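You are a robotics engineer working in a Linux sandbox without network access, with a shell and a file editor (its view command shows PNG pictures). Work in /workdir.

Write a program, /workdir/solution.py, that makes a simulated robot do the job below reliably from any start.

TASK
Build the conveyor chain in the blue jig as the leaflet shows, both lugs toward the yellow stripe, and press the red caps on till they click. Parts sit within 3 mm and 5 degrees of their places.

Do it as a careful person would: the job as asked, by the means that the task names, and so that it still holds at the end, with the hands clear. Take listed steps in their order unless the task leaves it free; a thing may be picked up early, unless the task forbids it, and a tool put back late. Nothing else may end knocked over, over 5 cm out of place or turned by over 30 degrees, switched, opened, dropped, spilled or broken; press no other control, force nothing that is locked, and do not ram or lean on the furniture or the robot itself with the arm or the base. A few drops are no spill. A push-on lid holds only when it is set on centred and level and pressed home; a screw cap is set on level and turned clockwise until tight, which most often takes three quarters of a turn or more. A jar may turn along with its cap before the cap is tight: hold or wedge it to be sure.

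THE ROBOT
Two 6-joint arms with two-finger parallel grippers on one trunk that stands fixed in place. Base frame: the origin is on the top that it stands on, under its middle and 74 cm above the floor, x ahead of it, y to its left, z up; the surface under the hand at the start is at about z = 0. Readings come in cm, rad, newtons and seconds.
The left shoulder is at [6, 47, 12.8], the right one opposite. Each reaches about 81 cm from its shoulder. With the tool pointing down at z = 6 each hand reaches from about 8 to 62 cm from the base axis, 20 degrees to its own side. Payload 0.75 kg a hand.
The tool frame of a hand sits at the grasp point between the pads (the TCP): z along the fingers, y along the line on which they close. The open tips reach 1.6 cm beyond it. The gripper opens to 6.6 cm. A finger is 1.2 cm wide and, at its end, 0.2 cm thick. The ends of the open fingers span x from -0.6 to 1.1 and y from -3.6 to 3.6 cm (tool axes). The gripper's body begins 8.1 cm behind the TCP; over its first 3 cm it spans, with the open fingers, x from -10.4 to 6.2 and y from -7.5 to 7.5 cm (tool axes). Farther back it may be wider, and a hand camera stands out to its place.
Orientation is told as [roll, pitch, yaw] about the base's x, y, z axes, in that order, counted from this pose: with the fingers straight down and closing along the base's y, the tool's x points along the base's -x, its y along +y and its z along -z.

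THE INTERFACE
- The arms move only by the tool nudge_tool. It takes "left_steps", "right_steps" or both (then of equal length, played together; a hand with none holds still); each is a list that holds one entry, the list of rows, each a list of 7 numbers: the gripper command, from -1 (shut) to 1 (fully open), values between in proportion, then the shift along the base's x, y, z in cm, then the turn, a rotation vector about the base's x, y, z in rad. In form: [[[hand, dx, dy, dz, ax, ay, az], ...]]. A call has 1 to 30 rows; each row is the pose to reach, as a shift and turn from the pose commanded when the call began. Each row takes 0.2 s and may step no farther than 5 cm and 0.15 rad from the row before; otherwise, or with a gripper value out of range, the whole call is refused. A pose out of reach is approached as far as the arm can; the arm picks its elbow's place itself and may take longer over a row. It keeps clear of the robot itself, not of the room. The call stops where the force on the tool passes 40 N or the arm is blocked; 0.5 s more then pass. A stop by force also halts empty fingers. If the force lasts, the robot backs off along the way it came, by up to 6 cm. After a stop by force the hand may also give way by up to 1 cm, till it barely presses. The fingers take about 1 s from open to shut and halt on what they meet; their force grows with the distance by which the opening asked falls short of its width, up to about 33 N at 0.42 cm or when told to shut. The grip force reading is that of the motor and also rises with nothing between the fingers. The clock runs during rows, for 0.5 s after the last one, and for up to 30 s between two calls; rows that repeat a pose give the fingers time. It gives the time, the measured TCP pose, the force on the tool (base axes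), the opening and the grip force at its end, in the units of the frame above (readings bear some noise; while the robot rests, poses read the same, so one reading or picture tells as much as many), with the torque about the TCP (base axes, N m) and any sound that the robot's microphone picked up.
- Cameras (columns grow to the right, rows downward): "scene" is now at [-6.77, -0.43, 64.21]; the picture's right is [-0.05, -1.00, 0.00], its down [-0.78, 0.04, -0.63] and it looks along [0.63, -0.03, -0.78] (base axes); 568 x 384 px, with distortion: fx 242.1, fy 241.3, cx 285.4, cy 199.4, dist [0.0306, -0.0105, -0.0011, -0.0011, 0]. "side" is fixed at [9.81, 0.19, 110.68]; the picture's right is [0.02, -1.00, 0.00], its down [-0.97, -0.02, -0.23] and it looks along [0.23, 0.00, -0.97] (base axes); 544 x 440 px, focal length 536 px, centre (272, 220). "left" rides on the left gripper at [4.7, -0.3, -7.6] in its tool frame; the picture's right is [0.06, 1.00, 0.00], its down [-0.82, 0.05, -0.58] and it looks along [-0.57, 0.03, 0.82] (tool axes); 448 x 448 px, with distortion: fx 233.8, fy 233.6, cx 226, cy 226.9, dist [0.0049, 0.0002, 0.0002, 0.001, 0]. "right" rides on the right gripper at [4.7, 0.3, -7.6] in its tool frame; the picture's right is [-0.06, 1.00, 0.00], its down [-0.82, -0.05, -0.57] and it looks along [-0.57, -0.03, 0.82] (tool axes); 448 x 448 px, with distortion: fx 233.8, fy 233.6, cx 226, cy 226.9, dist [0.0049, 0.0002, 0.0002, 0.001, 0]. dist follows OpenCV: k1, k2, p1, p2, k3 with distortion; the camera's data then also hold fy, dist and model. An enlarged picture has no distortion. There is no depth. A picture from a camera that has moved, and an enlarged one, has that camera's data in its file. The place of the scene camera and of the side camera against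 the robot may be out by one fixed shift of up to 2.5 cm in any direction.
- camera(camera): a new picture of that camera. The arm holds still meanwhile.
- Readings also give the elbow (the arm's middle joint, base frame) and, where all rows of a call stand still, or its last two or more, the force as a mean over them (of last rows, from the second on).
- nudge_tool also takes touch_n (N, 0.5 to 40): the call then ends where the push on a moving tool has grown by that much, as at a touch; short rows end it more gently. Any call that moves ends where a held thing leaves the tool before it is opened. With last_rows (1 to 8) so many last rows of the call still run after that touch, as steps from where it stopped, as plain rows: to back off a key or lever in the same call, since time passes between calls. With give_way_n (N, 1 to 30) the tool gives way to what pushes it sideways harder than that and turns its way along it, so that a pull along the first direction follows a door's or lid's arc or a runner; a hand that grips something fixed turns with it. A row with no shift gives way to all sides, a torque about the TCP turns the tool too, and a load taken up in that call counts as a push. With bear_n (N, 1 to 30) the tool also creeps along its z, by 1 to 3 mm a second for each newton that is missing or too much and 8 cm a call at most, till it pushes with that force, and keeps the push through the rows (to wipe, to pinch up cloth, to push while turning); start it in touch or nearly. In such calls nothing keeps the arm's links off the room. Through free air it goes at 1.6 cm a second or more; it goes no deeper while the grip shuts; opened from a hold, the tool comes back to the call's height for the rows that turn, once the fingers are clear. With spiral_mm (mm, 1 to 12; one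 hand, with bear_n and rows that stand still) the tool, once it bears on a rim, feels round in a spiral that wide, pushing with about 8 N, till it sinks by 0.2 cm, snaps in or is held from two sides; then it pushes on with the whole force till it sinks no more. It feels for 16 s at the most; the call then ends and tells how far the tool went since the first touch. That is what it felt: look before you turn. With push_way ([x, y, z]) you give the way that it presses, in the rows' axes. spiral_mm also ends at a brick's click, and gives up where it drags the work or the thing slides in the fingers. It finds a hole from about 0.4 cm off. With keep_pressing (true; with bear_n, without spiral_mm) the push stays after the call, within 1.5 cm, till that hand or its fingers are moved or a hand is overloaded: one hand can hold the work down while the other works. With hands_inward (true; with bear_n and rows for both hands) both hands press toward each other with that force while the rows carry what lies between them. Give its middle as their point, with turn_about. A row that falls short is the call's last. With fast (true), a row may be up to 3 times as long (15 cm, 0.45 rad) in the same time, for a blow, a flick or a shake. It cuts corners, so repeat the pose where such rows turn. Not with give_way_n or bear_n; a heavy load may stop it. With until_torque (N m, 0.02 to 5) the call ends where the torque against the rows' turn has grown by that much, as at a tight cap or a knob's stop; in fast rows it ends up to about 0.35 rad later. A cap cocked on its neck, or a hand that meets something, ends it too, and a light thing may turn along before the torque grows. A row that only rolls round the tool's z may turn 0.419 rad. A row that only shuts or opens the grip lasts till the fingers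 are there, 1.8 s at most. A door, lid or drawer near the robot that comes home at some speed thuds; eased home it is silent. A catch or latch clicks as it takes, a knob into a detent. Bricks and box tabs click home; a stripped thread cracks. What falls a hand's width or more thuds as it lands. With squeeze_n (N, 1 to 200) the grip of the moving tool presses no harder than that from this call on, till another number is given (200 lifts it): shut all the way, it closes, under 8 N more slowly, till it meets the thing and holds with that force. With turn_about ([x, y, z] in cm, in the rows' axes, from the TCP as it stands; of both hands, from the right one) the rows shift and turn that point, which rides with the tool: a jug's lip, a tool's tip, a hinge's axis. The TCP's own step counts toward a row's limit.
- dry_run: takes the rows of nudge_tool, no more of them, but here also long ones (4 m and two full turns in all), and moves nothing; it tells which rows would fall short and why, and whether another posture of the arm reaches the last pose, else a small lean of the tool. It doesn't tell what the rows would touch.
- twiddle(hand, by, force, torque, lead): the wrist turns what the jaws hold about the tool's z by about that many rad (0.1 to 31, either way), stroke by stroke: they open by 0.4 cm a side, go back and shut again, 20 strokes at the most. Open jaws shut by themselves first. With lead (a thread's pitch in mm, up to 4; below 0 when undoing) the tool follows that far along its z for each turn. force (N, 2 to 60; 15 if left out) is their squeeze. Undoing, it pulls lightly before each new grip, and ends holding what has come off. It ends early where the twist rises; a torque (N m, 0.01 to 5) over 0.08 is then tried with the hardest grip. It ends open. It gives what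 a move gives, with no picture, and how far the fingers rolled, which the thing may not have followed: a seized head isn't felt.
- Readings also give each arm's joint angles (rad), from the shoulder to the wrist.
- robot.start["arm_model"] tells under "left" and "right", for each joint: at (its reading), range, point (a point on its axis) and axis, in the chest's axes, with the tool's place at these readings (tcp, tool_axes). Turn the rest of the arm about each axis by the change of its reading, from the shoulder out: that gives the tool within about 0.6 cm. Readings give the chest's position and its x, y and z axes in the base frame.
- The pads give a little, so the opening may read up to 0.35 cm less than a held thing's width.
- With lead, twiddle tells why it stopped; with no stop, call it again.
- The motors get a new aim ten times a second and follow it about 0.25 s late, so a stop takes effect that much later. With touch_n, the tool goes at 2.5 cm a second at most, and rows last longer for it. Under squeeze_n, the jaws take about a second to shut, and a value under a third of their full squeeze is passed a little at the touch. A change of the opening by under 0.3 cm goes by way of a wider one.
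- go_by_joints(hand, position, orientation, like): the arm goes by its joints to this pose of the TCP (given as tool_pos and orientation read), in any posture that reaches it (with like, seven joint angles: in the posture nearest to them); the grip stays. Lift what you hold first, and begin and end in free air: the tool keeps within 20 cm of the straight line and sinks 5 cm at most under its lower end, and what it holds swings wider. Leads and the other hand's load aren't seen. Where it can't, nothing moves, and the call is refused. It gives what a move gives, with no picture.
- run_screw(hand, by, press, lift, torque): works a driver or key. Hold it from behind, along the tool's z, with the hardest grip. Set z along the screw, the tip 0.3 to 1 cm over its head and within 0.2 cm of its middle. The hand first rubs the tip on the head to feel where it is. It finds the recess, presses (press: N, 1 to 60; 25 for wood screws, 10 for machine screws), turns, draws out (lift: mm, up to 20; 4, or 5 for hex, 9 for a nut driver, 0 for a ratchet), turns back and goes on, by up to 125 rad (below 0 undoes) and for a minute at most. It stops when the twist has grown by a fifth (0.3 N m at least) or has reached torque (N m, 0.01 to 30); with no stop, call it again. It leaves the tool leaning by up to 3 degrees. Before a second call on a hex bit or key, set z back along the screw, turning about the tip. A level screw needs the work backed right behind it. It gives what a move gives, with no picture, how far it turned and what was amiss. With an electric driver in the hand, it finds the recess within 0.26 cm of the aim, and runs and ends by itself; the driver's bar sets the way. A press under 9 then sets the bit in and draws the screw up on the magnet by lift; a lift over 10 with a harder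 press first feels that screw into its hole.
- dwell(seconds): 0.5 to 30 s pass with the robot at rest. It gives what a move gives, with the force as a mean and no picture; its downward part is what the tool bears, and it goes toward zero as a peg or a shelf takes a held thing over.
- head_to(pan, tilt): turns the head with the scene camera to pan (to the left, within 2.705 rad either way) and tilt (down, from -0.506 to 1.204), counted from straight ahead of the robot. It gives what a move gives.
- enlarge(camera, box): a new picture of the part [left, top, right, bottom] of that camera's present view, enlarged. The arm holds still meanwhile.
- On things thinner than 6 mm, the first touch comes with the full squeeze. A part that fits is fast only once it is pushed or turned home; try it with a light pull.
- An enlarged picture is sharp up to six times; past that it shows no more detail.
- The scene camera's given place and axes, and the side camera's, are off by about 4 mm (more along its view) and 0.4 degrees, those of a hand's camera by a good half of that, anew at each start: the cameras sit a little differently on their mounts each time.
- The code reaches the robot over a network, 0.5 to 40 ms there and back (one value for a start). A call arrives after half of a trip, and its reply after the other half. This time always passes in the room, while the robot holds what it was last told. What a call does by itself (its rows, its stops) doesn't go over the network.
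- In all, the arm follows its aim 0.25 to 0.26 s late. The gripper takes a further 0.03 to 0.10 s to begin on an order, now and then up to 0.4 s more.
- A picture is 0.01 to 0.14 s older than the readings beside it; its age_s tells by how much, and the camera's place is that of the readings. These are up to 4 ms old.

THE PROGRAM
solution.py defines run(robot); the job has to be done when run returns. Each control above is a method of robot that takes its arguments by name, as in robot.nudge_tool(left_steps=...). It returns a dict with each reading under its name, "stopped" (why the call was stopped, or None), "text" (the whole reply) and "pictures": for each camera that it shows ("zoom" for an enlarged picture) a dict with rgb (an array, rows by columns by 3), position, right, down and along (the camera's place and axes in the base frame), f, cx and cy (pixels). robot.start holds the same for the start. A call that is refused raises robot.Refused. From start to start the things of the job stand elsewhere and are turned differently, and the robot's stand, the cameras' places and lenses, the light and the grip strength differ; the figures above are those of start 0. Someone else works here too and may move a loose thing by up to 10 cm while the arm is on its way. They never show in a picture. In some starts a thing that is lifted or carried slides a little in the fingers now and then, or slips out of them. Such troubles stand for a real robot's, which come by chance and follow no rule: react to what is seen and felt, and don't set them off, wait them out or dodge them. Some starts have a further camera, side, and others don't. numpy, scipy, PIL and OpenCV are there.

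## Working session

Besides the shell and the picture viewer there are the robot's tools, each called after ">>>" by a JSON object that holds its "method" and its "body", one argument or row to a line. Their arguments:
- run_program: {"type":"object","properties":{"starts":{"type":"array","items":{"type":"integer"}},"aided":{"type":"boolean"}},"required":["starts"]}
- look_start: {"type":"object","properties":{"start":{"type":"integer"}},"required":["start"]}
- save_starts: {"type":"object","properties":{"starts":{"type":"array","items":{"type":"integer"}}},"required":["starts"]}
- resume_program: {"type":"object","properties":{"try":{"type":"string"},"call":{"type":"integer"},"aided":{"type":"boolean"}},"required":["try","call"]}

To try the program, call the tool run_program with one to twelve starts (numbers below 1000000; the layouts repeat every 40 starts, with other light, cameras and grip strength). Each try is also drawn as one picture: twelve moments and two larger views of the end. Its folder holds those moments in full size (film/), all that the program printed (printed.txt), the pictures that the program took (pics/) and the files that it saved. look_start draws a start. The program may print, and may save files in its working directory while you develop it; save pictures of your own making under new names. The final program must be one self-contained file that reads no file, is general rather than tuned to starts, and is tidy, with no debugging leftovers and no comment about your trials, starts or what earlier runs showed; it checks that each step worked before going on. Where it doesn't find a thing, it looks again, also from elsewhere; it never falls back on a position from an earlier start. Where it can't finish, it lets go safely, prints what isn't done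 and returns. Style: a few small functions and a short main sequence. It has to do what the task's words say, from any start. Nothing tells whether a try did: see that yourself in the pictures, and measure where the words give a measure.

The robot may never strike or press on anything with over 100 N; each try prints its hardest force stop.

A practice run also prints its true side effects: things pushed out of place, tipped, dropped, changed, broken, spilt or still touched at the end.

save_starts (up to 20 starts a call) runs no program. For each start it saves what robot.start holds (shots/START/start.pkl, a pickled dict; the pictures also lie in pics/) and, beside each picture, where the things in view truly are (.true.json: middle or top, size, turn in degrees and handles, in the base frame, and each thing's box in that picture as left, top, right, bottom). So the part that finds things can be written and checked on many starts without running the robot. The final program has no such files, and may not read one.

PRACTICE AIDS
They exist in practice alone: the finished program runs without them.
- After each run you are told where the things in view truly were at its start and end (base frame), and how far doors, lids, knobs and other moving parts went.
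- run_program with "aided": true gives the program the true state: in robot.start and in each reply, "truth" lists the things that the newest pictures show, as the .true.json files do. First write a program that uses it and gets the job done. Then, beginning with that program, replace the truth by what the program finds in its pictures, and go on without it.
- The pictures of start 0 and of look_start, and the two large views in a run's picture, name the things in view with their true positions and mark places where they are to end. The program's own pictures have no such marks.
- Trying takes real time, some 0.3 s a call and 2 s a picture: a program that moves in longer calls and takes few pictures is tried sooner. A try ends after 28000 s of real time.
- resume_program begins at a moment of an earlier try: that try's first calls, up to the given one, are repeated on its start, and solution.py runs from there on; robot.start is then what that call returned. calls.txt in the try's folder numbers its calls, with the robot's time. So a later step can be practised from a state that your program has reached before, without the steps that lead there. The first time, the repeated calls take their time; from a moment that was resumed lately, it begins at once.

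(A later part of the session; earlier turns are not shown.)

```bash
cd /workdir && ls src dev tools && cat src/00* src/10* src/20* src/30* 2>/dev/null
```

```text
dev:
calib.pkl
calib.py
calib2.py
explore.py
j1.py
j2.py
kin.py
lib.py
measure.py
mfinger.py
mjig.py
t1.py
t2.py
t3.py
t4.py
t5.py
t6.py
vis.py
wrap.py
x1.py

src:
10_geometry.py
20_shapes.py
30_vision.py
40_survey.py
50_arm.py
60_bench.py
65_plan.py
70_task.py

tools:
build.py
jigpos.py
lm.py
mont.py
o.sh
sh.py
truth.py
"""Builds the conveyor chain in the blue jig.

The scene camera finds the jig and the parts. Each part is then picked and set down under the
hand's own camera, by fitting the known shapes to the edges in its pictures. Lengths are in cm
and angles in rad. A pose is a 4 x 4 matrix; the table top is at z = 0.
"""
from dataclasses import dataclass
from itertools import product

import cv2
import numpy as np
from scipy.spatial.transform import Rotation


class Trouble(Exception):
    """A step did not work."""


# ---------------------------------------------------------------- geometry

def pose(position=(0, 0, 0), rotation=np.eye(3)):
    matrix = np.eye(4)
    matrix[:3, :3], matrix[:3, 3] = rotation, position
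    return matrix


def shift(x=0.0, y=0.0, z=0.0):
    return pose((x, y, z))


def turn(axis, angle):
    i, j = {"x": (1, 2), "y": (2, 0), "z": (0, 1)}[axis]
    matrix = np.eye(4)
    matrix[i, i] = matrix[j, j] = np.cos(angle)
    matrix[j, i], matrix[i, j] = np.sin(angle), -np.sin(angle)
    return matrix


def inverse(frame):
    return pose(-frame[:3, :3].T @ frame[:3, 3], frame[:3, :3].T)


def apply(frame, points):
    return np.asarray(points) @ frame[:3, :3].T + frame[:3, 3]


def twist(vector):
    """The pose of six numbers: a shift and a rotation vector."""
    return pose(vector[:3], Rotation.from_rotvec(vector[3:]).as_matrix())


def untwist(frame):
    return np.r_[frame[:3, 3], Rotation.from_matrix(frame[:3, :3]).as_rotvec()]


def difference(goal, start):
    """The shift and the turn from start to goal, in the outer axes."""
    return np.r_[goal[:3, 3] - start[:3, 3], untwist(goal @ inverse(start))[3:]]


def heading(frame):
    return np.arctan2(frame[1, 0], frame[0, 0])


def lean(frame):
    return np.arccos(np.clip(frame[2, 2], -1, 1))


def spread(*deviations):
    """A covariance from three deviations in cm and three in degrees."""
    return np.diag(np.r_[deviations[:3], np.radians(deviations[3:])] ** 2 + 1e-10)
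# ---------------------------------------------------------------- shapes

PITCH = 6.3
HALF = PITCH / 2
PLATE = 0.4
JIG_TOP = 1.25
SPACING = 0.2


def line(start, end):
    """Points along an edge, each with the edge's direction."""
    start, way = np.array(start, float), np.subtract(end, start)
    length = np.linalg.norm(way)
    count = max(2, round(length / SPACING))
    share = (np.arange(count)[:, None] + 0.5) / count
    return np.c_[start + share * way, np.tile(way / length, (count, 1))]


def circle(x, radius, z):
    count = 4 * max(5, round(np.pi * radius / SPACING / 2))
    angle = 2 * np.pi * (np.arange(count) + 0.5) / count
    cos, sin = np.cos(angle), np.sin(angle)
    return np.c_[x + radius * cos, radius * sin, z + 0 * cos, -sin, cos, 0 * cos]


def oval(radius, z):
    ends = circle(0, radius, z)
    ends[:, 0] += HALF * np.sign(ends[:, 0])
    return np.vstack([ends] + [line((-HALF, y, z), (HALF, y, z)) for y in (-radius, radius)])


def rectangle(x0, x1, y0, y1, z):
    return np.vstack([line((x0, y, z), (x1, y, z)) for y in (y0, y1)]
                     + [line((x, y0, z), (x, y1, z)) for x in (x0, x1)])


class Shape:
    """The edges that a thing shows and the solids by which it hides others.

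    A post is an upright cylinder (x, y, radius, bottom, top). A solid is an upright rounded box
    (x, y, half length, half width, rounding, bottom, top, radius of the holes at its ends).
    """

    def __init__(self, edges, posts=(), solids=()):
        self.edges, self.posts, self.solids = np.vstack(edges), list(posts), list(solids)

    def plus(self, other, place):
        """This shape together with another one that stands at a place, hardly turned."""
        edges = np.c_[apply(place, other.edges[:, :3]), other.edges[:, 3:] @ place[:3, :3].T]
        z = place[2, 3]
        posts = [(*apply(place, (x, y, 0))[:2], radius, bottom + z, top + z) for x, y, radius, bottom, top in other.posts]
        solids = [(*apply(place, (x, y, 0))[:2], *size, bottom + z, top + z, hole) for x, y, *size, bottom, top, hole in other.solids]
        return Shape([self.edges, edges], self.posts + posts, self.solids + solids)

    def outline(self, eye):
        """The edges and the sides of the posts, as seen from the eye."""
        edges = [self.edges]
        for (x, y, radius, bottom, top), side in product(self.posts, (-1, 1)):
            angle = np.arctan2(eye[1] - y, eye[0] - x)
            angle += side * np.arccos(radius / max(radius, np.hypot(eye[0] - x, eye[1] - y)))
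            foot = x + radius * np.cos(angle), y + radius * np.sin(angle)
            edges.append(line((*foot, bottom), (*foot, top)))
        return np.vstack(edges)

    def hides(self, points, eye, margin):
        """Which points the solids, grown by the margin, hide from an eye above them."""
        hidden = np.zeros(len(points), bool)
        slope = (eye[:2] - points[:, :2]) / (eye[2] - points[:, 2:])
        posts = [(x, y, 0, 0, radius, bottom, top, 0) for x, y, radius, bottom, top in self.posts]
        for x, y, length, width, rounding, bottom, top, hole in self.solids + posts:
            start = points[:, :2] - (x, y)
            low, high = np.maximum(bottom - points[:, 2], 0), top + margin - points[:, 2]
            nearest = np.clip(-(start * slope).sum(1) / ((slope ** 2).sum(1) + 1e-9), low, high)
            rise = np.vstack([nearest, low + np.outer((0, 0.1, 0.3, 0.6, 1), high - low)])
            out = np.abs(start + slope * rise[..., None]) - (length, width)
            depth = np.linalg.norm(np.maximum(out, 0), axis=2) + np.minimum(out.max(2), 0)
            inside = depth < rounding + margin
            if hole:
                flare = np.maximum(points[:, 2] + rise - top + 0.1, 0)
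                inside &= np.linalg.norm(out, axis=2) > hole + flare - margin
            hidden |= inside.any(0) & (high > low)
        return hidden


def link_shape(rings, posts=(), hole=0.0):
    """A chain plate with the given rings (radius, z) and posts at both of its ends."""
    ends = (-HALF, HALF)
    return Shape([oval(1.385, PLATE - 0.015), oval(1.4, 0.05)] + [circle(x, *ring) for x in ends for ring in rings],
                 [(x, 0, *post) for x in ends for post in posts], [(0, 0, HALF, 0, 1.385, 0.1, PLATE - 0.015, hole)])


def lug_plate_shape():
    plate = link_shape([(0.53, PLATE), (0.43, 0.3), (0.43, 0.1)], hole=0.43)
    edges = [plate.edges[(abs(plate.edges[:, 0]) > 1.5) | (plate.edges[:, 1] < 0)],
             rectangle(-1.5, 1.5, 2.02, 2.4, 2.7), line((-1.5, 2.4, 0), (1.5, 2.4, 0))]
    for x in (-1.5, 1.5):
        edges += [line((x, 2.02, PLATE), (x, 2.02, 2.7)), line((x, 2.4, 0), (x, 2.4, 2.7)),
                  line((x, 1.4, PLATE), (x, 2.02, PLATE))]
    return Shape(edges, solids=plate.solids + [(0, 2.21, 1.5, 0.19, 0, 0, 2.7, 0), (0, 1.7, 1.5, 0.4, 0, 0, PLATE, 0)])


def jig_shape():
    low, high = JIG_TOP, JIG_TOP + PLATE
    edges = [rectangle(-20.45, 20.45, -3.63, 3.63, z) for z in (0, low - 0.02)]
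    edges += [rectangle(-18.04, 18.04, 2.75, 3.55, low), rectangle(-1.63, 1.63, -2.15, 2.15, high)]
    solids = [(0, 0, 20.45, 3.63, 0, 0, low - 0.02, 0), (0, 0, 1.63, 2.15, 0, 0, high, 0)]
    posts = []
    for end in (-1, 1):
        x = end * 2.5 * PITCH
        edges += [rectangle(end * 10.97, end * 17.95, -2.15, 2.15, high), circle(x, 0.28, 3.95), circle(x, 0.4, 3.75),
                  circle(end * 19.3, 0.75, low + 0.12)]
        posts.append((x, 0, 0.4, high, 3.75))
        solids += [(end * 14.46, 0, 3.49, 2.15, 0, 0, high, 0), (end * 19.3, 0, 0, 0, 0.62, 0, low + 0.6, 0)]
        for side, (near, far) in product((-1, 1), ((1.7, 4.55), (8.05, 10.9))):
            edges.append(rectangle(end * near, end * far, side * 1.52, side * 2.15, high))
            solids.append((end * (near + far) / 2, side * 1.835, (far - near) / 2, 0.315, 0, 0, high, 0))
    return Shape(edges, posts, solids)


def finger_shape(opening):
    """The outline of the two fingertips in the hand's frame."""
    edges = []
    for side in (-1, 1):
        y = side * opening / 2
        edges += [line((-0.52, y, 0), (0.52, y, 0)), line((-0.52, y, 0), (-0.92, y, 3.6)),
                  line((0.52, y + side * 0.15, 0), (1.22, y + side * 0.84, 2.6))]
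    return Shape(edges)


JIG = jig_shape()
PIN_SHAPE = link_shape([(0.28, 4.5), (0.4, 4.3)], [(0.4, PLATE, 4.3)])
BUSH_SHAPE = link_shape([(0.78, 2.3), (0.68, 2.6), (0.43, 2.65)], [(0.78, PLATE, 2.3), (0.68, 2.3, 2.6)])
INNER_SHAPE = link_shape([(0.83, PLATE), (0.73, 0.3), (0.73, 0.1)], hole=0.73)
LUG_SHAPE = lug_plate_shape()
ROLLER_SHAPE = Shape([circle(0, *ring) for ring in ((1.7, 0.1), (1.7, 1.78), (1.6, 1.88), (0.94, 1.88), (0.84, 1.78), (0.84, 0.1))],
                     solids=[(0, 0, 0, 0, 1.7, 0.1, 1.78, 0.84)])
CAP_SHAPE = Shape([circle(0, 0.8, 0.03), circle(0, 0.8, 1.22), circle(0, 0.5, 1.42)], [(0, 0, 0.8, 0, 1.22)])
LEAFLET = Shape([line((-20.9, 0, 0), (20.9, 0, 0))] + [line((x, 0, 0), (x, 12, 20.8)) for x in (-20.9, 20.9)])


@dataclass(eq=False)
class Kind:
    name: str
    shape: Shape
    seats: tuple        # its places along the jig, in pitches
    level: float        # the height of its underside there
    entry: float        # the height at which it meets what guides it
    face: float         # the height of its flat top face
    tint: tuple         # that face against the table: log ratios of red, of blue and of brightness
    stock: float = 0.0  # the height at which it is supplied


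PIN_LINK = Kind("pin link", PIN_SHAPE, (-1, 1), JIG_TOP, 1.65, PLATE, (0.17, 0.04, 0.2))
BUSH_LINK = Kind("bush link", BUSH_SHAPE, (0, -2, 2), JIG_TOP + 0.4, 5.75, PLATE, (0.15, 0.13, -0.7))
ROLLER = Kind("roller", ROLLER_SHAPE, (-2.5, -1.5, -0.5, 0.5, 1.5, 2.5), JIG_TOP + 0.8, 4.35, 1.8, (0.15, 0.04, 0.8))
INNER_PLATE = Kind("inner plate", INNER_SHAPE, (2, 0, -2), JIG_TOP + 2.7, 4.35, PLATE, (0.14, 0.12, -0.45), 1.4)
LUG_PLATE = Kind("lug plate", LUG_SHAPE, (-1, 1), JIG_TOP + 3.1, 5.75, PLATE, (0.32, -0.6, 0.1))
CAP = Kind("cap", CAP_SHAPE, (-1.5, -0.5, 0.5, 1.5), JIG_TOP + 3.5, 5.75, 1.22, (1.2, 0.1, -0.5))
KINDS = PIN_LINK, BUSH_LINK, ROLLER, INNER_PLATE, LUG_PLATE, CAP
ROUND = ROLLER, CAP


@dataclass(eq=False)
class Part:
    kind: Kind
    pose: np.ndarray
# ---------------------------------------------------------------- fitting shapes to pictures

SURE = 0.5  # the share of its edges that a picture must show of a thing


class View:
    """A picture without distortion and the pose of the camera that took it."""

    def __init__(self, rgb, focal, centre, camera):
        self.rgb, self.focal, self.centre, self.camera = rgb, focal, np.asarray(centre), camera
        self.tone = np.log(cv2.GaussianBlur(rgb.astype(np.float32), (0, 0), 0.8) + 50)
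        self.fields = {}

    def pixels(self, points):
        seen = apply(inverse(self.camera), points)
        return self.focal * seen[..., :2] / np.maximum(seen[..., 2:], 0.01) + self.centre

    def shows(self, pixels):
        return ((pixels > 3) & (pixels < np.array(self.rgb.shape[1::-1]) - 4)).all(-1)

    def field(self, step):
        """The edges' directions in the picture shrunk by step."""
        if step not in self.fields:
            small = cv2.resize(self.tone, None, fx=1 / step, fy=1 / step, interpolation=cv2.INTER_AREA)
            self.fields[step] = directions(small, 0.004 * step)
        return self.fields[step]

    def crossings(self, pixels, normals, reach):
        """The offsets and the strengths (0 to 1) of the edges along each normal."""
        steps = np.arange(-reach - 2.0, reach + 3)
        track = pixels[:, None] + steps[:, None] * normals[:, None]
        along = (normals[:, ::-1] * (1, -1))[:, None]
        profile = sum(sample(self.tone, track + k * along, cv2.BORDER_REPLICATE) for k in (-2, 0, 2)) / 3
        slope = np.linalg.norm(profile[:, 2:] - profile[:, :-2], axis=2)
        before, here, after = slope[:, :-2], slope[:, 1:-1], slope[:, 2:]
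        peak = (here > before) & (here >= after)
        fine = 0.5 * (before - after) / np.minimum(before - 2 * here + after, -1e-9)
        return steps[2:-2] + np.where(peak, fine, 0), peak * here ** 3 / (here ** 3 + 0.05 ** 3)


def sample(image, pixels, border=cv2.BORDER_CONSTANT):
    return cv2.remap(image, pixels.astype(np.float32), None, cv2.INTER_LINEAR, borderMode=border)


def directions(tone, faint):
    """The direction of the edge at each pixel as a doubled angle; it fades where the edge is faint."""
    smooth = cv2.GaussianBlur(tone, (0, 0), 0.6)
    dx, dy = cv2.Sobel(smooth, -1, 1, 0) / 4, cv2.Sobel(smooth, -1, 0, 1) / 4
    xx, yy, xy = (dx * dx).sum(2), (dy * dy).sum(2), (dx * dy).sum(2)
    return np.dstack([xx - yy, 2 * xy]) / (xx + yy + faint)[..., None]


def doubled(normals):
    return np.c_[normals[:, 0] ** 2 - normals[:, 1] ** 2, 2 * normals.prod(1)].astype(np.float32)


def lens_of(picture):
    matrix = [[picture["f"], 0, picture["cx"] - 0.5], [0, picture.get("fy", picture["f"]), picture["cy"] - 0.5], [0, 0, 1]]
    return np.array(matrix), np.array(picture.get("dist", np.zeros(5)), float)


def camera_of(picture):
    axes = np.c_[picture["right"], picture["down"], picture["along"]]
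    return pose(picture["position"], Rotation.from_matrix(axes).as_matrix())


@dataclass
class Fit:
    pose: np.ndarray
    support: float
    offset: np.ndarray
    covariance: np.ndarray


class Fitter:
    """Seeks a shape near a guess; the covariance tells how the guess may be off about the pivot."""

    def __init__(self, view, shape, guess, covariance, pivot=None, hidden=None):
        self.view, self.shape, self.hidden = view, shape, hidden
        self.pivot = guess if pivot is None else pivot
        self.from_pivot = inverse(self.pivot) @ guess
        self.covariance, self.prior = covariance, np.linalg.inv(covariance)

    def pose(self, offset):
        return self.pivot @ twist(offset) @ self.from_pivot

    def visible(self, offset):
        place = self.pose(offset)
        eye = (inverse(place) @ self.view.camera)[:3, 3]
        edges = self.shape.outline(eye)
        edges = edges[self.view.shows(self.view.pixels(apply(place, edges[:, :3])))]
        edges = edges[~self.shape.hides(edges[:, :3], eye, -0.03)]
        if self.hidden and len(edges):
            edges = edges[~self.hidden(apply(place, edges[:, :3]))]
        return edges

    def project(self, edges, offset):
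        """The edges' pixels and normals, and how the pixels change with the offset."""
        place = self.pose(offset)
        pixels = self.view.pixels(apply(place, edges[:, :3]))
        way = self.view.pixels(apply(place, edges[:, :3] + 0.01 * edges[:, 3:])) - pixels
        normals = way[:, ::-1] * (1, -1) / (np.linalg.norm(way, axis=1, keepdims=True) + 1e-9)
        moved = [self.view.pixels(apply(self.pose(offset + step), edges[:, :3])) for step in 1e-4 * np.eye(6)]
        return pixels, normals, (np.array(moved) - pixels) / 1e-4

    def penalty(self, offsets):
        return 0.003 * ((offsets @ self.prior) * offsets).sum(-1)

    def search(self, edges):
        """A few distinct offsets that suit the picture, from a swarm that goes from coarse to fine."""
        random = np.random.default_rng(0)
        edges = edges[random.permutation(len(edges))[:300]]
        pixels, normals, change = self.project(edges, np.zeros(6))
        across = (change * normals).sum(2)
        metric = across @ across.T / len(edges)
        reach = np.sqrt(np.trace(metric @ self.covariance))
        best, scatter = np.zeros((1, 6)), 1.7 * self.covariance
        for step in [step for step in (12, 8, 5, 3) if step < reach / 2] + [2, 1.3]:
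            swarm = best[random.integers(len(best), size=2500)]
            swarm = np.vstack([best, swarm + random.standard_normal(swarm.shape) @ np.linalg.cholesky(scatter).T])
            places = (pixels + 0.5 + np.tensordot(swarm, change, 1)) / step - 0.5
            score = np.tensordot(sample(self.view.field(step), places), doubled(normals), 2) / len(edges)
            ranked, best = swarm[np.argsort(self.penalty(swarm) - score)[:600]], []
            while len(ranked) and len(best) < 12:
                best.append(ranked[0])
                apart = ranked - ranked[0]
                ranked = ranked[((apart @ metric) * apart).sum(1) > step ** 2]
            best, scatter = np.array(best), np.linalg.inv(self.prior + metric / (0.6 * step) ** 2)
        return best[:3]

    def refine(self, offset):
        """Draws the shape's edges onto the picture's nearest ones."""
        edges = self.visible(offset)
        if len(edges) < 20:
            return Fit(self.pose(offset), 0.0, offset, self.covariance)
        for blur in (2.5, 1.6, 1.1):
            pixels, normals, change = self.project(edges, offset)
            across, start = (change * normals).sum(2).T, offset
            places, strengths = self.view.crossings(pixels, normals, int(3 * blur) + 1)
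            for _ in range(8):
                misses = places - (across @ (offset - start))[:, None]
                pulls = strengths * np.exp(-misses ** 2 / (2 * blur ** 2))
                total = pulls.sum(1)
                miss = (pulls * misses).sum(1) / (total + 1e-9)
                weight = total / (total + 0.3) * min(1, 150 / len(edges)) / blur ** 2
                information = (across.T * weight) @ across + self.prior
                offset = offset + np.linalg.solve(information, across.T @ (weight * miss) - self.prior @ offset)
        return Fit(self.pose(offset), pulls.max(1).mean(), offset, np.linalg.inv(information))

    def solve(self):
        edges = self.visible(np.zeros(6))
        fits = [self.refine(offset) for offset in (self.search(edges) if len(edges) >= 20 else [np.zeros(6)])]
        return max(fits, key=lambda found: found.support - self.penalty(found.offset))


def fit(view, shape, guess, covariance, pivot=None, hidden=None):
    return Fitter(view, shape, guess, covariance, pivot, hidden).solve()
```

```bash
cd /workdir && cat src/40* src/50*
```

```text
# ---------------------------------------------------------------- finding things on the table

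CELL = 0.25
GRID = np.dstack(np.meshgrid(np.arange(-10, 78, CELL), np.arange(-66, 62, CELL), indexing="ij"))


def panorama(robot, pan=0.0):
    """A sharp view of the table, pieced together from enlarged pictures of the scene camera."""
    robot.head_to(pan=pan, tilt=1.1)
    whole = robot.camera(camera="scene")["pictures"]["scene"]
    focal, size = 960, (1640, 1060)
    sharp = np.array([[focal, 0, size[0] / 2], [0, focal, size[1] / 2], [0, 0, 1]])
    rough = sample(whole["rgb"], cv2.initUndistortRectifyMap(*lens_of(whole), None, sharp, size, cv2.CV_32FC2)[0])
    rgb = rough.copy()
    for y, x in product((-0.34, 0, 0.34), (-0.55, 0, 0.55)):
        rays = np.array([[x - 0.29, y - 0.19, 1], [x + 0.29, y + 0.19, 1]])
        corners = cv2.projectPoints(rays, np.zeros(3), np.zeros(3), *lens_of(whole))[0]
        box = np.clip(corners, 0, whole["rgb"].shape[1::-1]).astype(int).ravel().tolist()
        tile = robot.enlarge(camera="scene", box=box)["pictures"]["zoom"]
        onto = (sharp @ np.linalg.inv(lens_of(tile)[0]))[:2]
        under = cv2.warpAffine(rough, onto, tile["rgb"].shape[1::-1], flags=cv2.WARP_INVERSE_MAP)
        matched = np.clip(tile["rgb"] * (under.mean((0, 1)) / tile["rgb"].mean((0, 1))), 0, 255)
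        cv2.warpAffine(matched.astype(np.uint8), onto, size, rgb, borderMode=cv2.BORDER_TRANSPARENT)
    return View(rgb, focal, sharp[:2, 2], camera_of(whole))


def from_above(view, z):
    """The view laid out over the table's grid, true for things at the height z."""
    return sample(cv2.GaussianBlur(view.rgb, (0, 0), 1), view.pixels(np.insert(GRID, 2, z, axis=2)))


def find_jig(view):
    """The jig's pose, with y toward the yellow stripe."""
    red, green, blue = from_above(view, JIG_TOP).astype(float).transpose(2, 0, 1)
    mask = (blue > 1.25 * red + 5) & (blue > 1.12 * green)
    _, labels, stats, _ = cv2.connectedComponentsWithStats(mask.astype(np.uint8))
    for label in 1 + np.argsort(-stats[1:, cv2.CC_STAT_AREA])[:2]:
        cells = GRID[labels == label]
        along = np.linalg.svd(cells - cells.mean(0), full_matrices=False)[2][0]
        guess = shift(*cells.mean(0)) @ turn("z", np.arctan2(along[1], along[0]))
        yellow = (GRID[np.minimum(red, green) > 1.3 * blue] - guess[:2, 3]) @ guess[:2, :2]
        if yellow[(abs(yellow) < (18, 4.2)).all(1), 1].sum() < 0:
            guess = guess @ turn("z", np.pi)
        rough = fit(view, JIG, guess, spread(1, 1.2, 1.8, 0.2, 0.2, 2))
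        found = fit(view, JIG, rough.pose, spread(0.2, 0.2, 0.3, 0.05, 0.05, 0.3))
        if found.support > 0.55:
            return found.pose
    return None


def find_leaflet(view, jig):
    """The pose of the foot of the leaflet, which leans behind the jig."""
    behind = shift(jig[0, 3] + 18, jig[1, 3]) @ turn("z", -np.pi / 2)
    return fit(view, LEAFLET, behind, spread(3, 1, 0.1, 0.5, 0, 3)).pose


def likely_parts(view, kind):
    """Scored guesses where the view has the outline and the tint of a kind's top face."""
    rgb = from_above(view, kind.stock + kind.face)
    field = directions(np.log(rgb.astype(np.float32) + 50), 0.006)
    red, green, blue = np.log((rgb + 8.0) / (cv2.medianBlur(rgb, 61) + 8.0)).transpose(2, 0, 1)
    slack = np.add((0.04, 0.12, 0.12), 0.3 * np.abs(kind.tint))
    tinted = np.exp(-0.5 * (((np.dstack([red - green, blue - green, green]) - kind.tint) / slack) ** 2).sum(2))
    outline = kind.shape.edges[abs(kind.shape.edges[:, 2] - kind.face) < 0.03]
    angles = [0.0] if kind in ROUND else np.arange(0, np.pi, np.pi / 24)
    scores = []
    for angle in angles:
        cells = np.round(apply(turn("z", angle), outline[:, :3])[:, :2] / CELL).astype(np.int32) + 20
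        kernel, face = np.zeros((41, 41, 2), np.float32), np.zeros((41, 41), np.float32)
        np.add.at(kernel, tuple(cells.T), doubled(apply(turn("z", angle), outline[:, 3:])[:, :2] * (1, -1)))
        cv2.fillConvexPoly(face, cv2.convexHull(cells[:, ::-1].copy()), 1)
        edged = sum(cv2.filter2D(field[..., k], -1, kernel[..., k]) for k in (0, 1)) / len(outline)
        scores.append(edged * (0.4 + cv2.filter2D(tinted, -1, face / face.sum())))
    best, turned = np.max(scores, axis=0), np.argmax(scores, axis=0)
    peaks = np.argwhere((best > 0.1) & (best == cv2.dilate(best, np.ones((11, 11)))))
    return [(best[i, j], Part(kind, shift(*GRID[i, j], kind.stock) @ turn("z", angles[turned[i, j]]))) for i, j in peaks]


def spine(part):
    """Points along the middle line of a part, on the table."""
    return apply(part.pose, np.outer(np.linspace(-1, 1, 7) * (part.kind not in ROUND), (HALF, 0, 0)))[:, :2]


def apart(one, other):
    return np.linalg.norm(spine(one)[:, None] - spine(other), axis=2).min()


def find_parts(view, wanted, known, hidden):
    """The parts of the wanted kinds in a view, leaving out the known ones and what is hidden."""
    wanted, found = list(wanted), []
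    guesses = sorted((guess for kind in KINDS for guess in likely_parts(view, kind)), key=lambda guess: -guess[0])
    guesses = [(score, part) for score, part in guesses[:300] if not hidden(apply(part.pose, [(0, 0, part.kind.face)]))[0]
               and all(apart(part, other) > 1.5 for other in known)]
    while guesses and wanted:
        top, first = guesses[0]
        rivals = []
        for score, part in guesses:
            if score > 0.5 * top and np.linalg.norm((part.pose - first.pose)[:2, 3]) < 2.5:
                leeway = spread(0.3, 0.3, 0, 0, 0, 0 if part.kind in ROUND else 4)
                for flip in (0, np.pi) if part.kind is LUG_PLATE else (0,):
                    rivals.append((score, part.kind, fit(view, part.kind.shape, part.pose @ turn("z", flip), leeway, hidden=hidden)))
        score, kind, best = max(rivals, key=lambda rival: rival[2].support + 0.2 * rival[0])
        del guesses[0]
        if best.support > 0.52:
            guesses = [guess for guess in guesses if apart(guess[1], Part(kind, best.pose)) > 2]
            if kind in wanted:
                wanted.remove(kind)
                found.append(Part(kind, best.pose))
    return found
# ---------------------------------------------------------------- the arms

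# The hand's frame lies between the fingertips: z points to the wrist, x to the camera's side.
HAND_IN_TOOL = pose((0.25, 0, 1.6), np.diag([1.0, -1, -1]))
TOOL_IN_HAND = inverse(HAND_IN_TOOL)
WRIST_IN_HAND = TOOL_IN_HAND @ shift(z=-19.98)
UPPER_ARM, FOREARM, KINK = np.hypot(30, 5.955), 30.0, np.arctan2(5.955, 30)
LOWEST = np.array([-3.0, -1.75, KINK + 0.2, -3.0, 0.1, -3.0])
HIGHEST = np.array([3.0, 1.2, 3.05, 3.0, 2.15, 3.0])
STICTION = np.array([0.004, 0.012, 0.005, 0.0035, 0.003, 0.003])
STIFFNESS = np.array([4000, 20000, 20000, 1200, 5000, 800])  # N cm / rad
WIDEST = 6.6


def forward(shoulder, joints):
    """The hand's pose at the joint angles."""
    waist, lift, elbow, roll, bend, spin = joints
    return (pose(shoulder) @ turn("z", waist) @ turn("y", lift + KINK) @ shift(z=UPPER_ARM) @ turn("y", elbow - KINK)
            @ shift(z=FOREARM) @ turn("z", roll) @ turn("y", bend) @ turn("z", spin) @ inverse(WRIST_IN_HAND))


def backward(shoulder, hand):
    """The joint angles for a pose of the hand; the elbow is straight where it is too far."""
    x, y, z = (hand @ WRIST_IN_HAND)[:3, 3] - shoulder
    cosine = np.clip((x * x + y * y + z * z - UPPER_ARM ** 2 - FOREARM ** 2) / (2 * UPPER_ARM * FOREARM), -1, 1)
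    waist, elbow = np.arctan2(y, x), np.arccos(cosine)
    lift = np.arctan2(np.hypot(x, y), z) - np.arctan2(FOREARM * np.sin(elbow), UPPER_ARM + FOREARM * cosine)
    wrist = turn("y", -lift - elbow) @ turn("z", -waist) @ hand @ WRIST_IN_HAND
    return np.array([waist, lift - KINK, elbow + KINK, np.arctan2(wrist[1, 2], wrist[0, 2]), lean(wrist),
                     np.arctan2(wrist[2, 1], -wrist[2, 0])])


class Arm:
    """An arm that learns, from its camera, by how much its joints and its base are off their readings."""

    def __init__(self, robot, side):
        self.robot, self.side, self.sign = robot, side, 1 if side == "left" else -1
        self.shoulder = np.array([6, 47 * self.sign, 12.8])
        self.errors = np.zeros(9)
        self.doubt = np.diag(np.r_[np.radians([0.5, 0.4, 0.4, 2.5, 2.5, 2.5]), 1, 1, 0.3] ** 2)
        self.read(robot.start)
        self.aim, self.opening = self.joints, WIDEST
        self.mount = TOOL_IN_HAND @ inverse(self.tool) @ camera_of(robot.start["pictures"][side])
        self.home = shift(22, 38 * self.sign, 23) @ turn("z", np.pi)

    def read(self, reply):
        axes = Rotation.from_euler("xyz", reply[self.side + "_orientation"]).as_matrix() @ np.diag([-1, 1, -1])
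        self.tool = pose(reply[self.side + "_tool_pos"], axes)
        self.joints = backward(self.shoulder, self.tool @ HAND_IN_TOOL)
        self.width = reply[self.side + "_grip_width"]

    def hand_at(self, joints, errors=None):
        errors = self.errors if errors is None else errors
        return forward(self.shoulder + errors[6:], joints + errors[:6])

    def joints_for(self, hand):
        return backward(self.shoulder + self.errors[6:], hand) - self.errors[:6]

    @property
    def hand(self):
        return self.hand_at(self.joints)

    def jacobian(self):
        return np.array([difference(self.hand_at(self.joints + step), self.hand) for step in 1e-4 * np.eye(6)]).T / 1e-4

    def play(self, postures, free=True, **options):
        """Aims the motors at each posture in turn. In free air a joint ends within its stiction of the aim."""
        start, *tools = (forward(self.shoulder, joints) @ TOOL_IN_HAND for joints in [self.aim, *np.clip(postures, LOWEST, HIGHEST)])
        rows = [[2 * self.opening / WIDEST - 1, *difference(tool, start).tolist()] for tool in tools]
        reply = self.robot.nudge_tool(**{self.side + "_steps": [rows]}, **options)
        self.read(reply)
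        if reply["stopped"] or "out of reach" in reply["text"]:
            self.aim = self.joints
            raise Trouble(f"the {self.side} arm stopped: {reply['stopped'] or 'out of reach'}")
        self.aim = np.clip(postures[-1], LOWEST, HIGHEST)
        if free:
            self.aim = np.clip(self.aim, self.joints - STICTION, self.joints + STICTION)
        return reply

    def way(self, start, goal, pace):
        """Postures along which the wrist goes straight and the fingertips rise or sink evenly."""
        first, last = self.joints_for(start), self.joints_for(goal)
        ends = [np.r_[(hand @ WRIST_IN_HAND)[:2, 3], hand[2, 3]] for hand in (start, goal)]
        hands = []
        for share in np.linspace(0, 1, 17):
            hand = self.hand_at(first + share * (last - first))
            hands.append(shift(*ends[0] + share * (ends[1] - ends[0]) - np.r_[(hand @ WRIST_IN_HAND)[:2, 3], hand[2, 3]]) @ hand)
        steps = np.array([difference(*pair) for pair in zip(hands[1:], hands)]).reshape(-1, 2, 3)
        rows = np.r_[0, np.cumsum((np.linalg.norm(steps, axis=2) / (pace, 0.12)).max(1))]
        marks = np.linspace(0, rows[-1], int(rows[-1]) + 2)[1:]
        return np.array([np.interp(marks, rows, angles) for angles in zip(*map(self.joints_for, hands))]).T

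    def move(self, goal, pace=3.5, **options):
        """Moves the hand, aiming beyond the goal by what the joints will hang back."""
        postures = self.way(self.hand, goal, pace)
        lead = STICTION * np.clip((postures[-1] - np.vstack([self.joints, postures])[-5:][0]) / 0.002, -1, 1)
        postures = postures + np.linspace(self.aim - self.joints, lead, len(postures) + 1)[1:]
        for batch in np.array_split(np.vstack([postures, postures[-1]]), len(postures) // 29 + 1):
            self.play(batch, **options)

    def settle(self, goal, within=0.1, tries=4):
        """Moves the hand and corrects it till it reads close to the goal."""
        for _ in range(tries):
            self.move(goal, 1.5)
            miss = difference(goal, self.hand)
            if np.hypot(*miss[:2]) < within and abs(miss[2]) < 2 * within and np.linalg.norm(miss[3:]) < within / 5:
                break

    def grip(self, opening, **options):
        self.opening = min(opening, WIDEST)
        self.play([self.aim] * 2, free=False, **options)

    def look(self, point, radius):
        """An enlarged picture of what lies within the radius of a point."""
        camera = self.hand @ self.mount
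        whole = self.robot.start["pictures"][self.side]
        seen, size = apply(inverse(camera), point), np.array(whole["rgb"].shape[1::-1])
        half = np.clip(whole["f"] * radius / seen[2], size.min() / 8, size.min() / 2)
        middle = np.clip(whole["f"] * seen[:2] / seen[2] + (whole["cx"], whole["cy"]), half, size - half)
        box = np.r_[middle - half, middle + half].astype(int).tolist()
        picture = self.robot.enlarge(camera=self.side, box=box)["pictures"]["zoom"]
        return View(picture["rgb"], picture["f"], lens_of(picture)[0][:2, 2], camera)

    def screen(self, view):
        """A test for the points that the fingers hide in a view just taken."""
        mask = np.zeros(view.rgb.shape[:2], np.uint8)
        corners = np.array([(-0.6, -0.04, -0.05), (0.6, -0.04, -0.05), (0.65, 0.3, -0.05), (2.5, 2.1, 7), (1.5, 3, 8.5), (-1.5, -0.04, 8)])
        for side in (-1, 1):
            pixels = view.pixels(apply(view.camera @ inverse(self.mount), (corners + (0, self.width / 2, 0)) * (1, side, 1)))
            cv2.fillConvexPoly(mask, cv2.convexHull(np.round(pixels).astype(np.int32)), 1)
        return lambda points: sample(mask, view.pixels(points)[None])[0] > 0

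    def learn(self, view, shape, guess, leeway, hidden):
        """Fits a thing whose pose is known to within the leeway, and corrects the arm and the view by it."""
        hand, near = self.hand, pose(np.r_[self.hand[:2, 3], guess[2, 3]])
        effect = np.array([untwist(inverse(near) @ hand @ inverse(self.hand_at(self.joints, self.errors + step)) @ near)
                           for step in 1e-4 * np.eye(9)]).T / 1e-4
        expected = effect @ self.doubt @ effect.T + leeway + spread(0.25, 0.25, 0.25, 0.6, 0.6, 0.6)
        found = fit(view, shape, guess, expected, near, hidden)
        if found.support > SURE and found.offset @ np.linalg.solve(expected, found.offset) < 25:
            gain = self.doubt @ effect.T @ np.linalg.inv(expected)
            self.errors = self.errors + gain @ found.offset
            self.doubt = self.doubt - gain @ (expected - found.covariance) @ gain.T
            correction = self.hand @ inverse(hand)
            view.camera, found.pose = correction @ view.camera, correction @ found.pose
        return found

    def check_mount(self, views):
        """Corrects the camera's place on the hand by where the views show the fingers."""
        fits = [fit(view, finger_shape(self.width), view.camera @ inverse(self.mount), spread(0.25, 0.25, 0.45, 0.3, 0.3, 0.3), view.camera)
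                for view in views]
        self.mount = self.mount @ inverse(twist(np.median([found.offset for found in fits], axis=0)))
```

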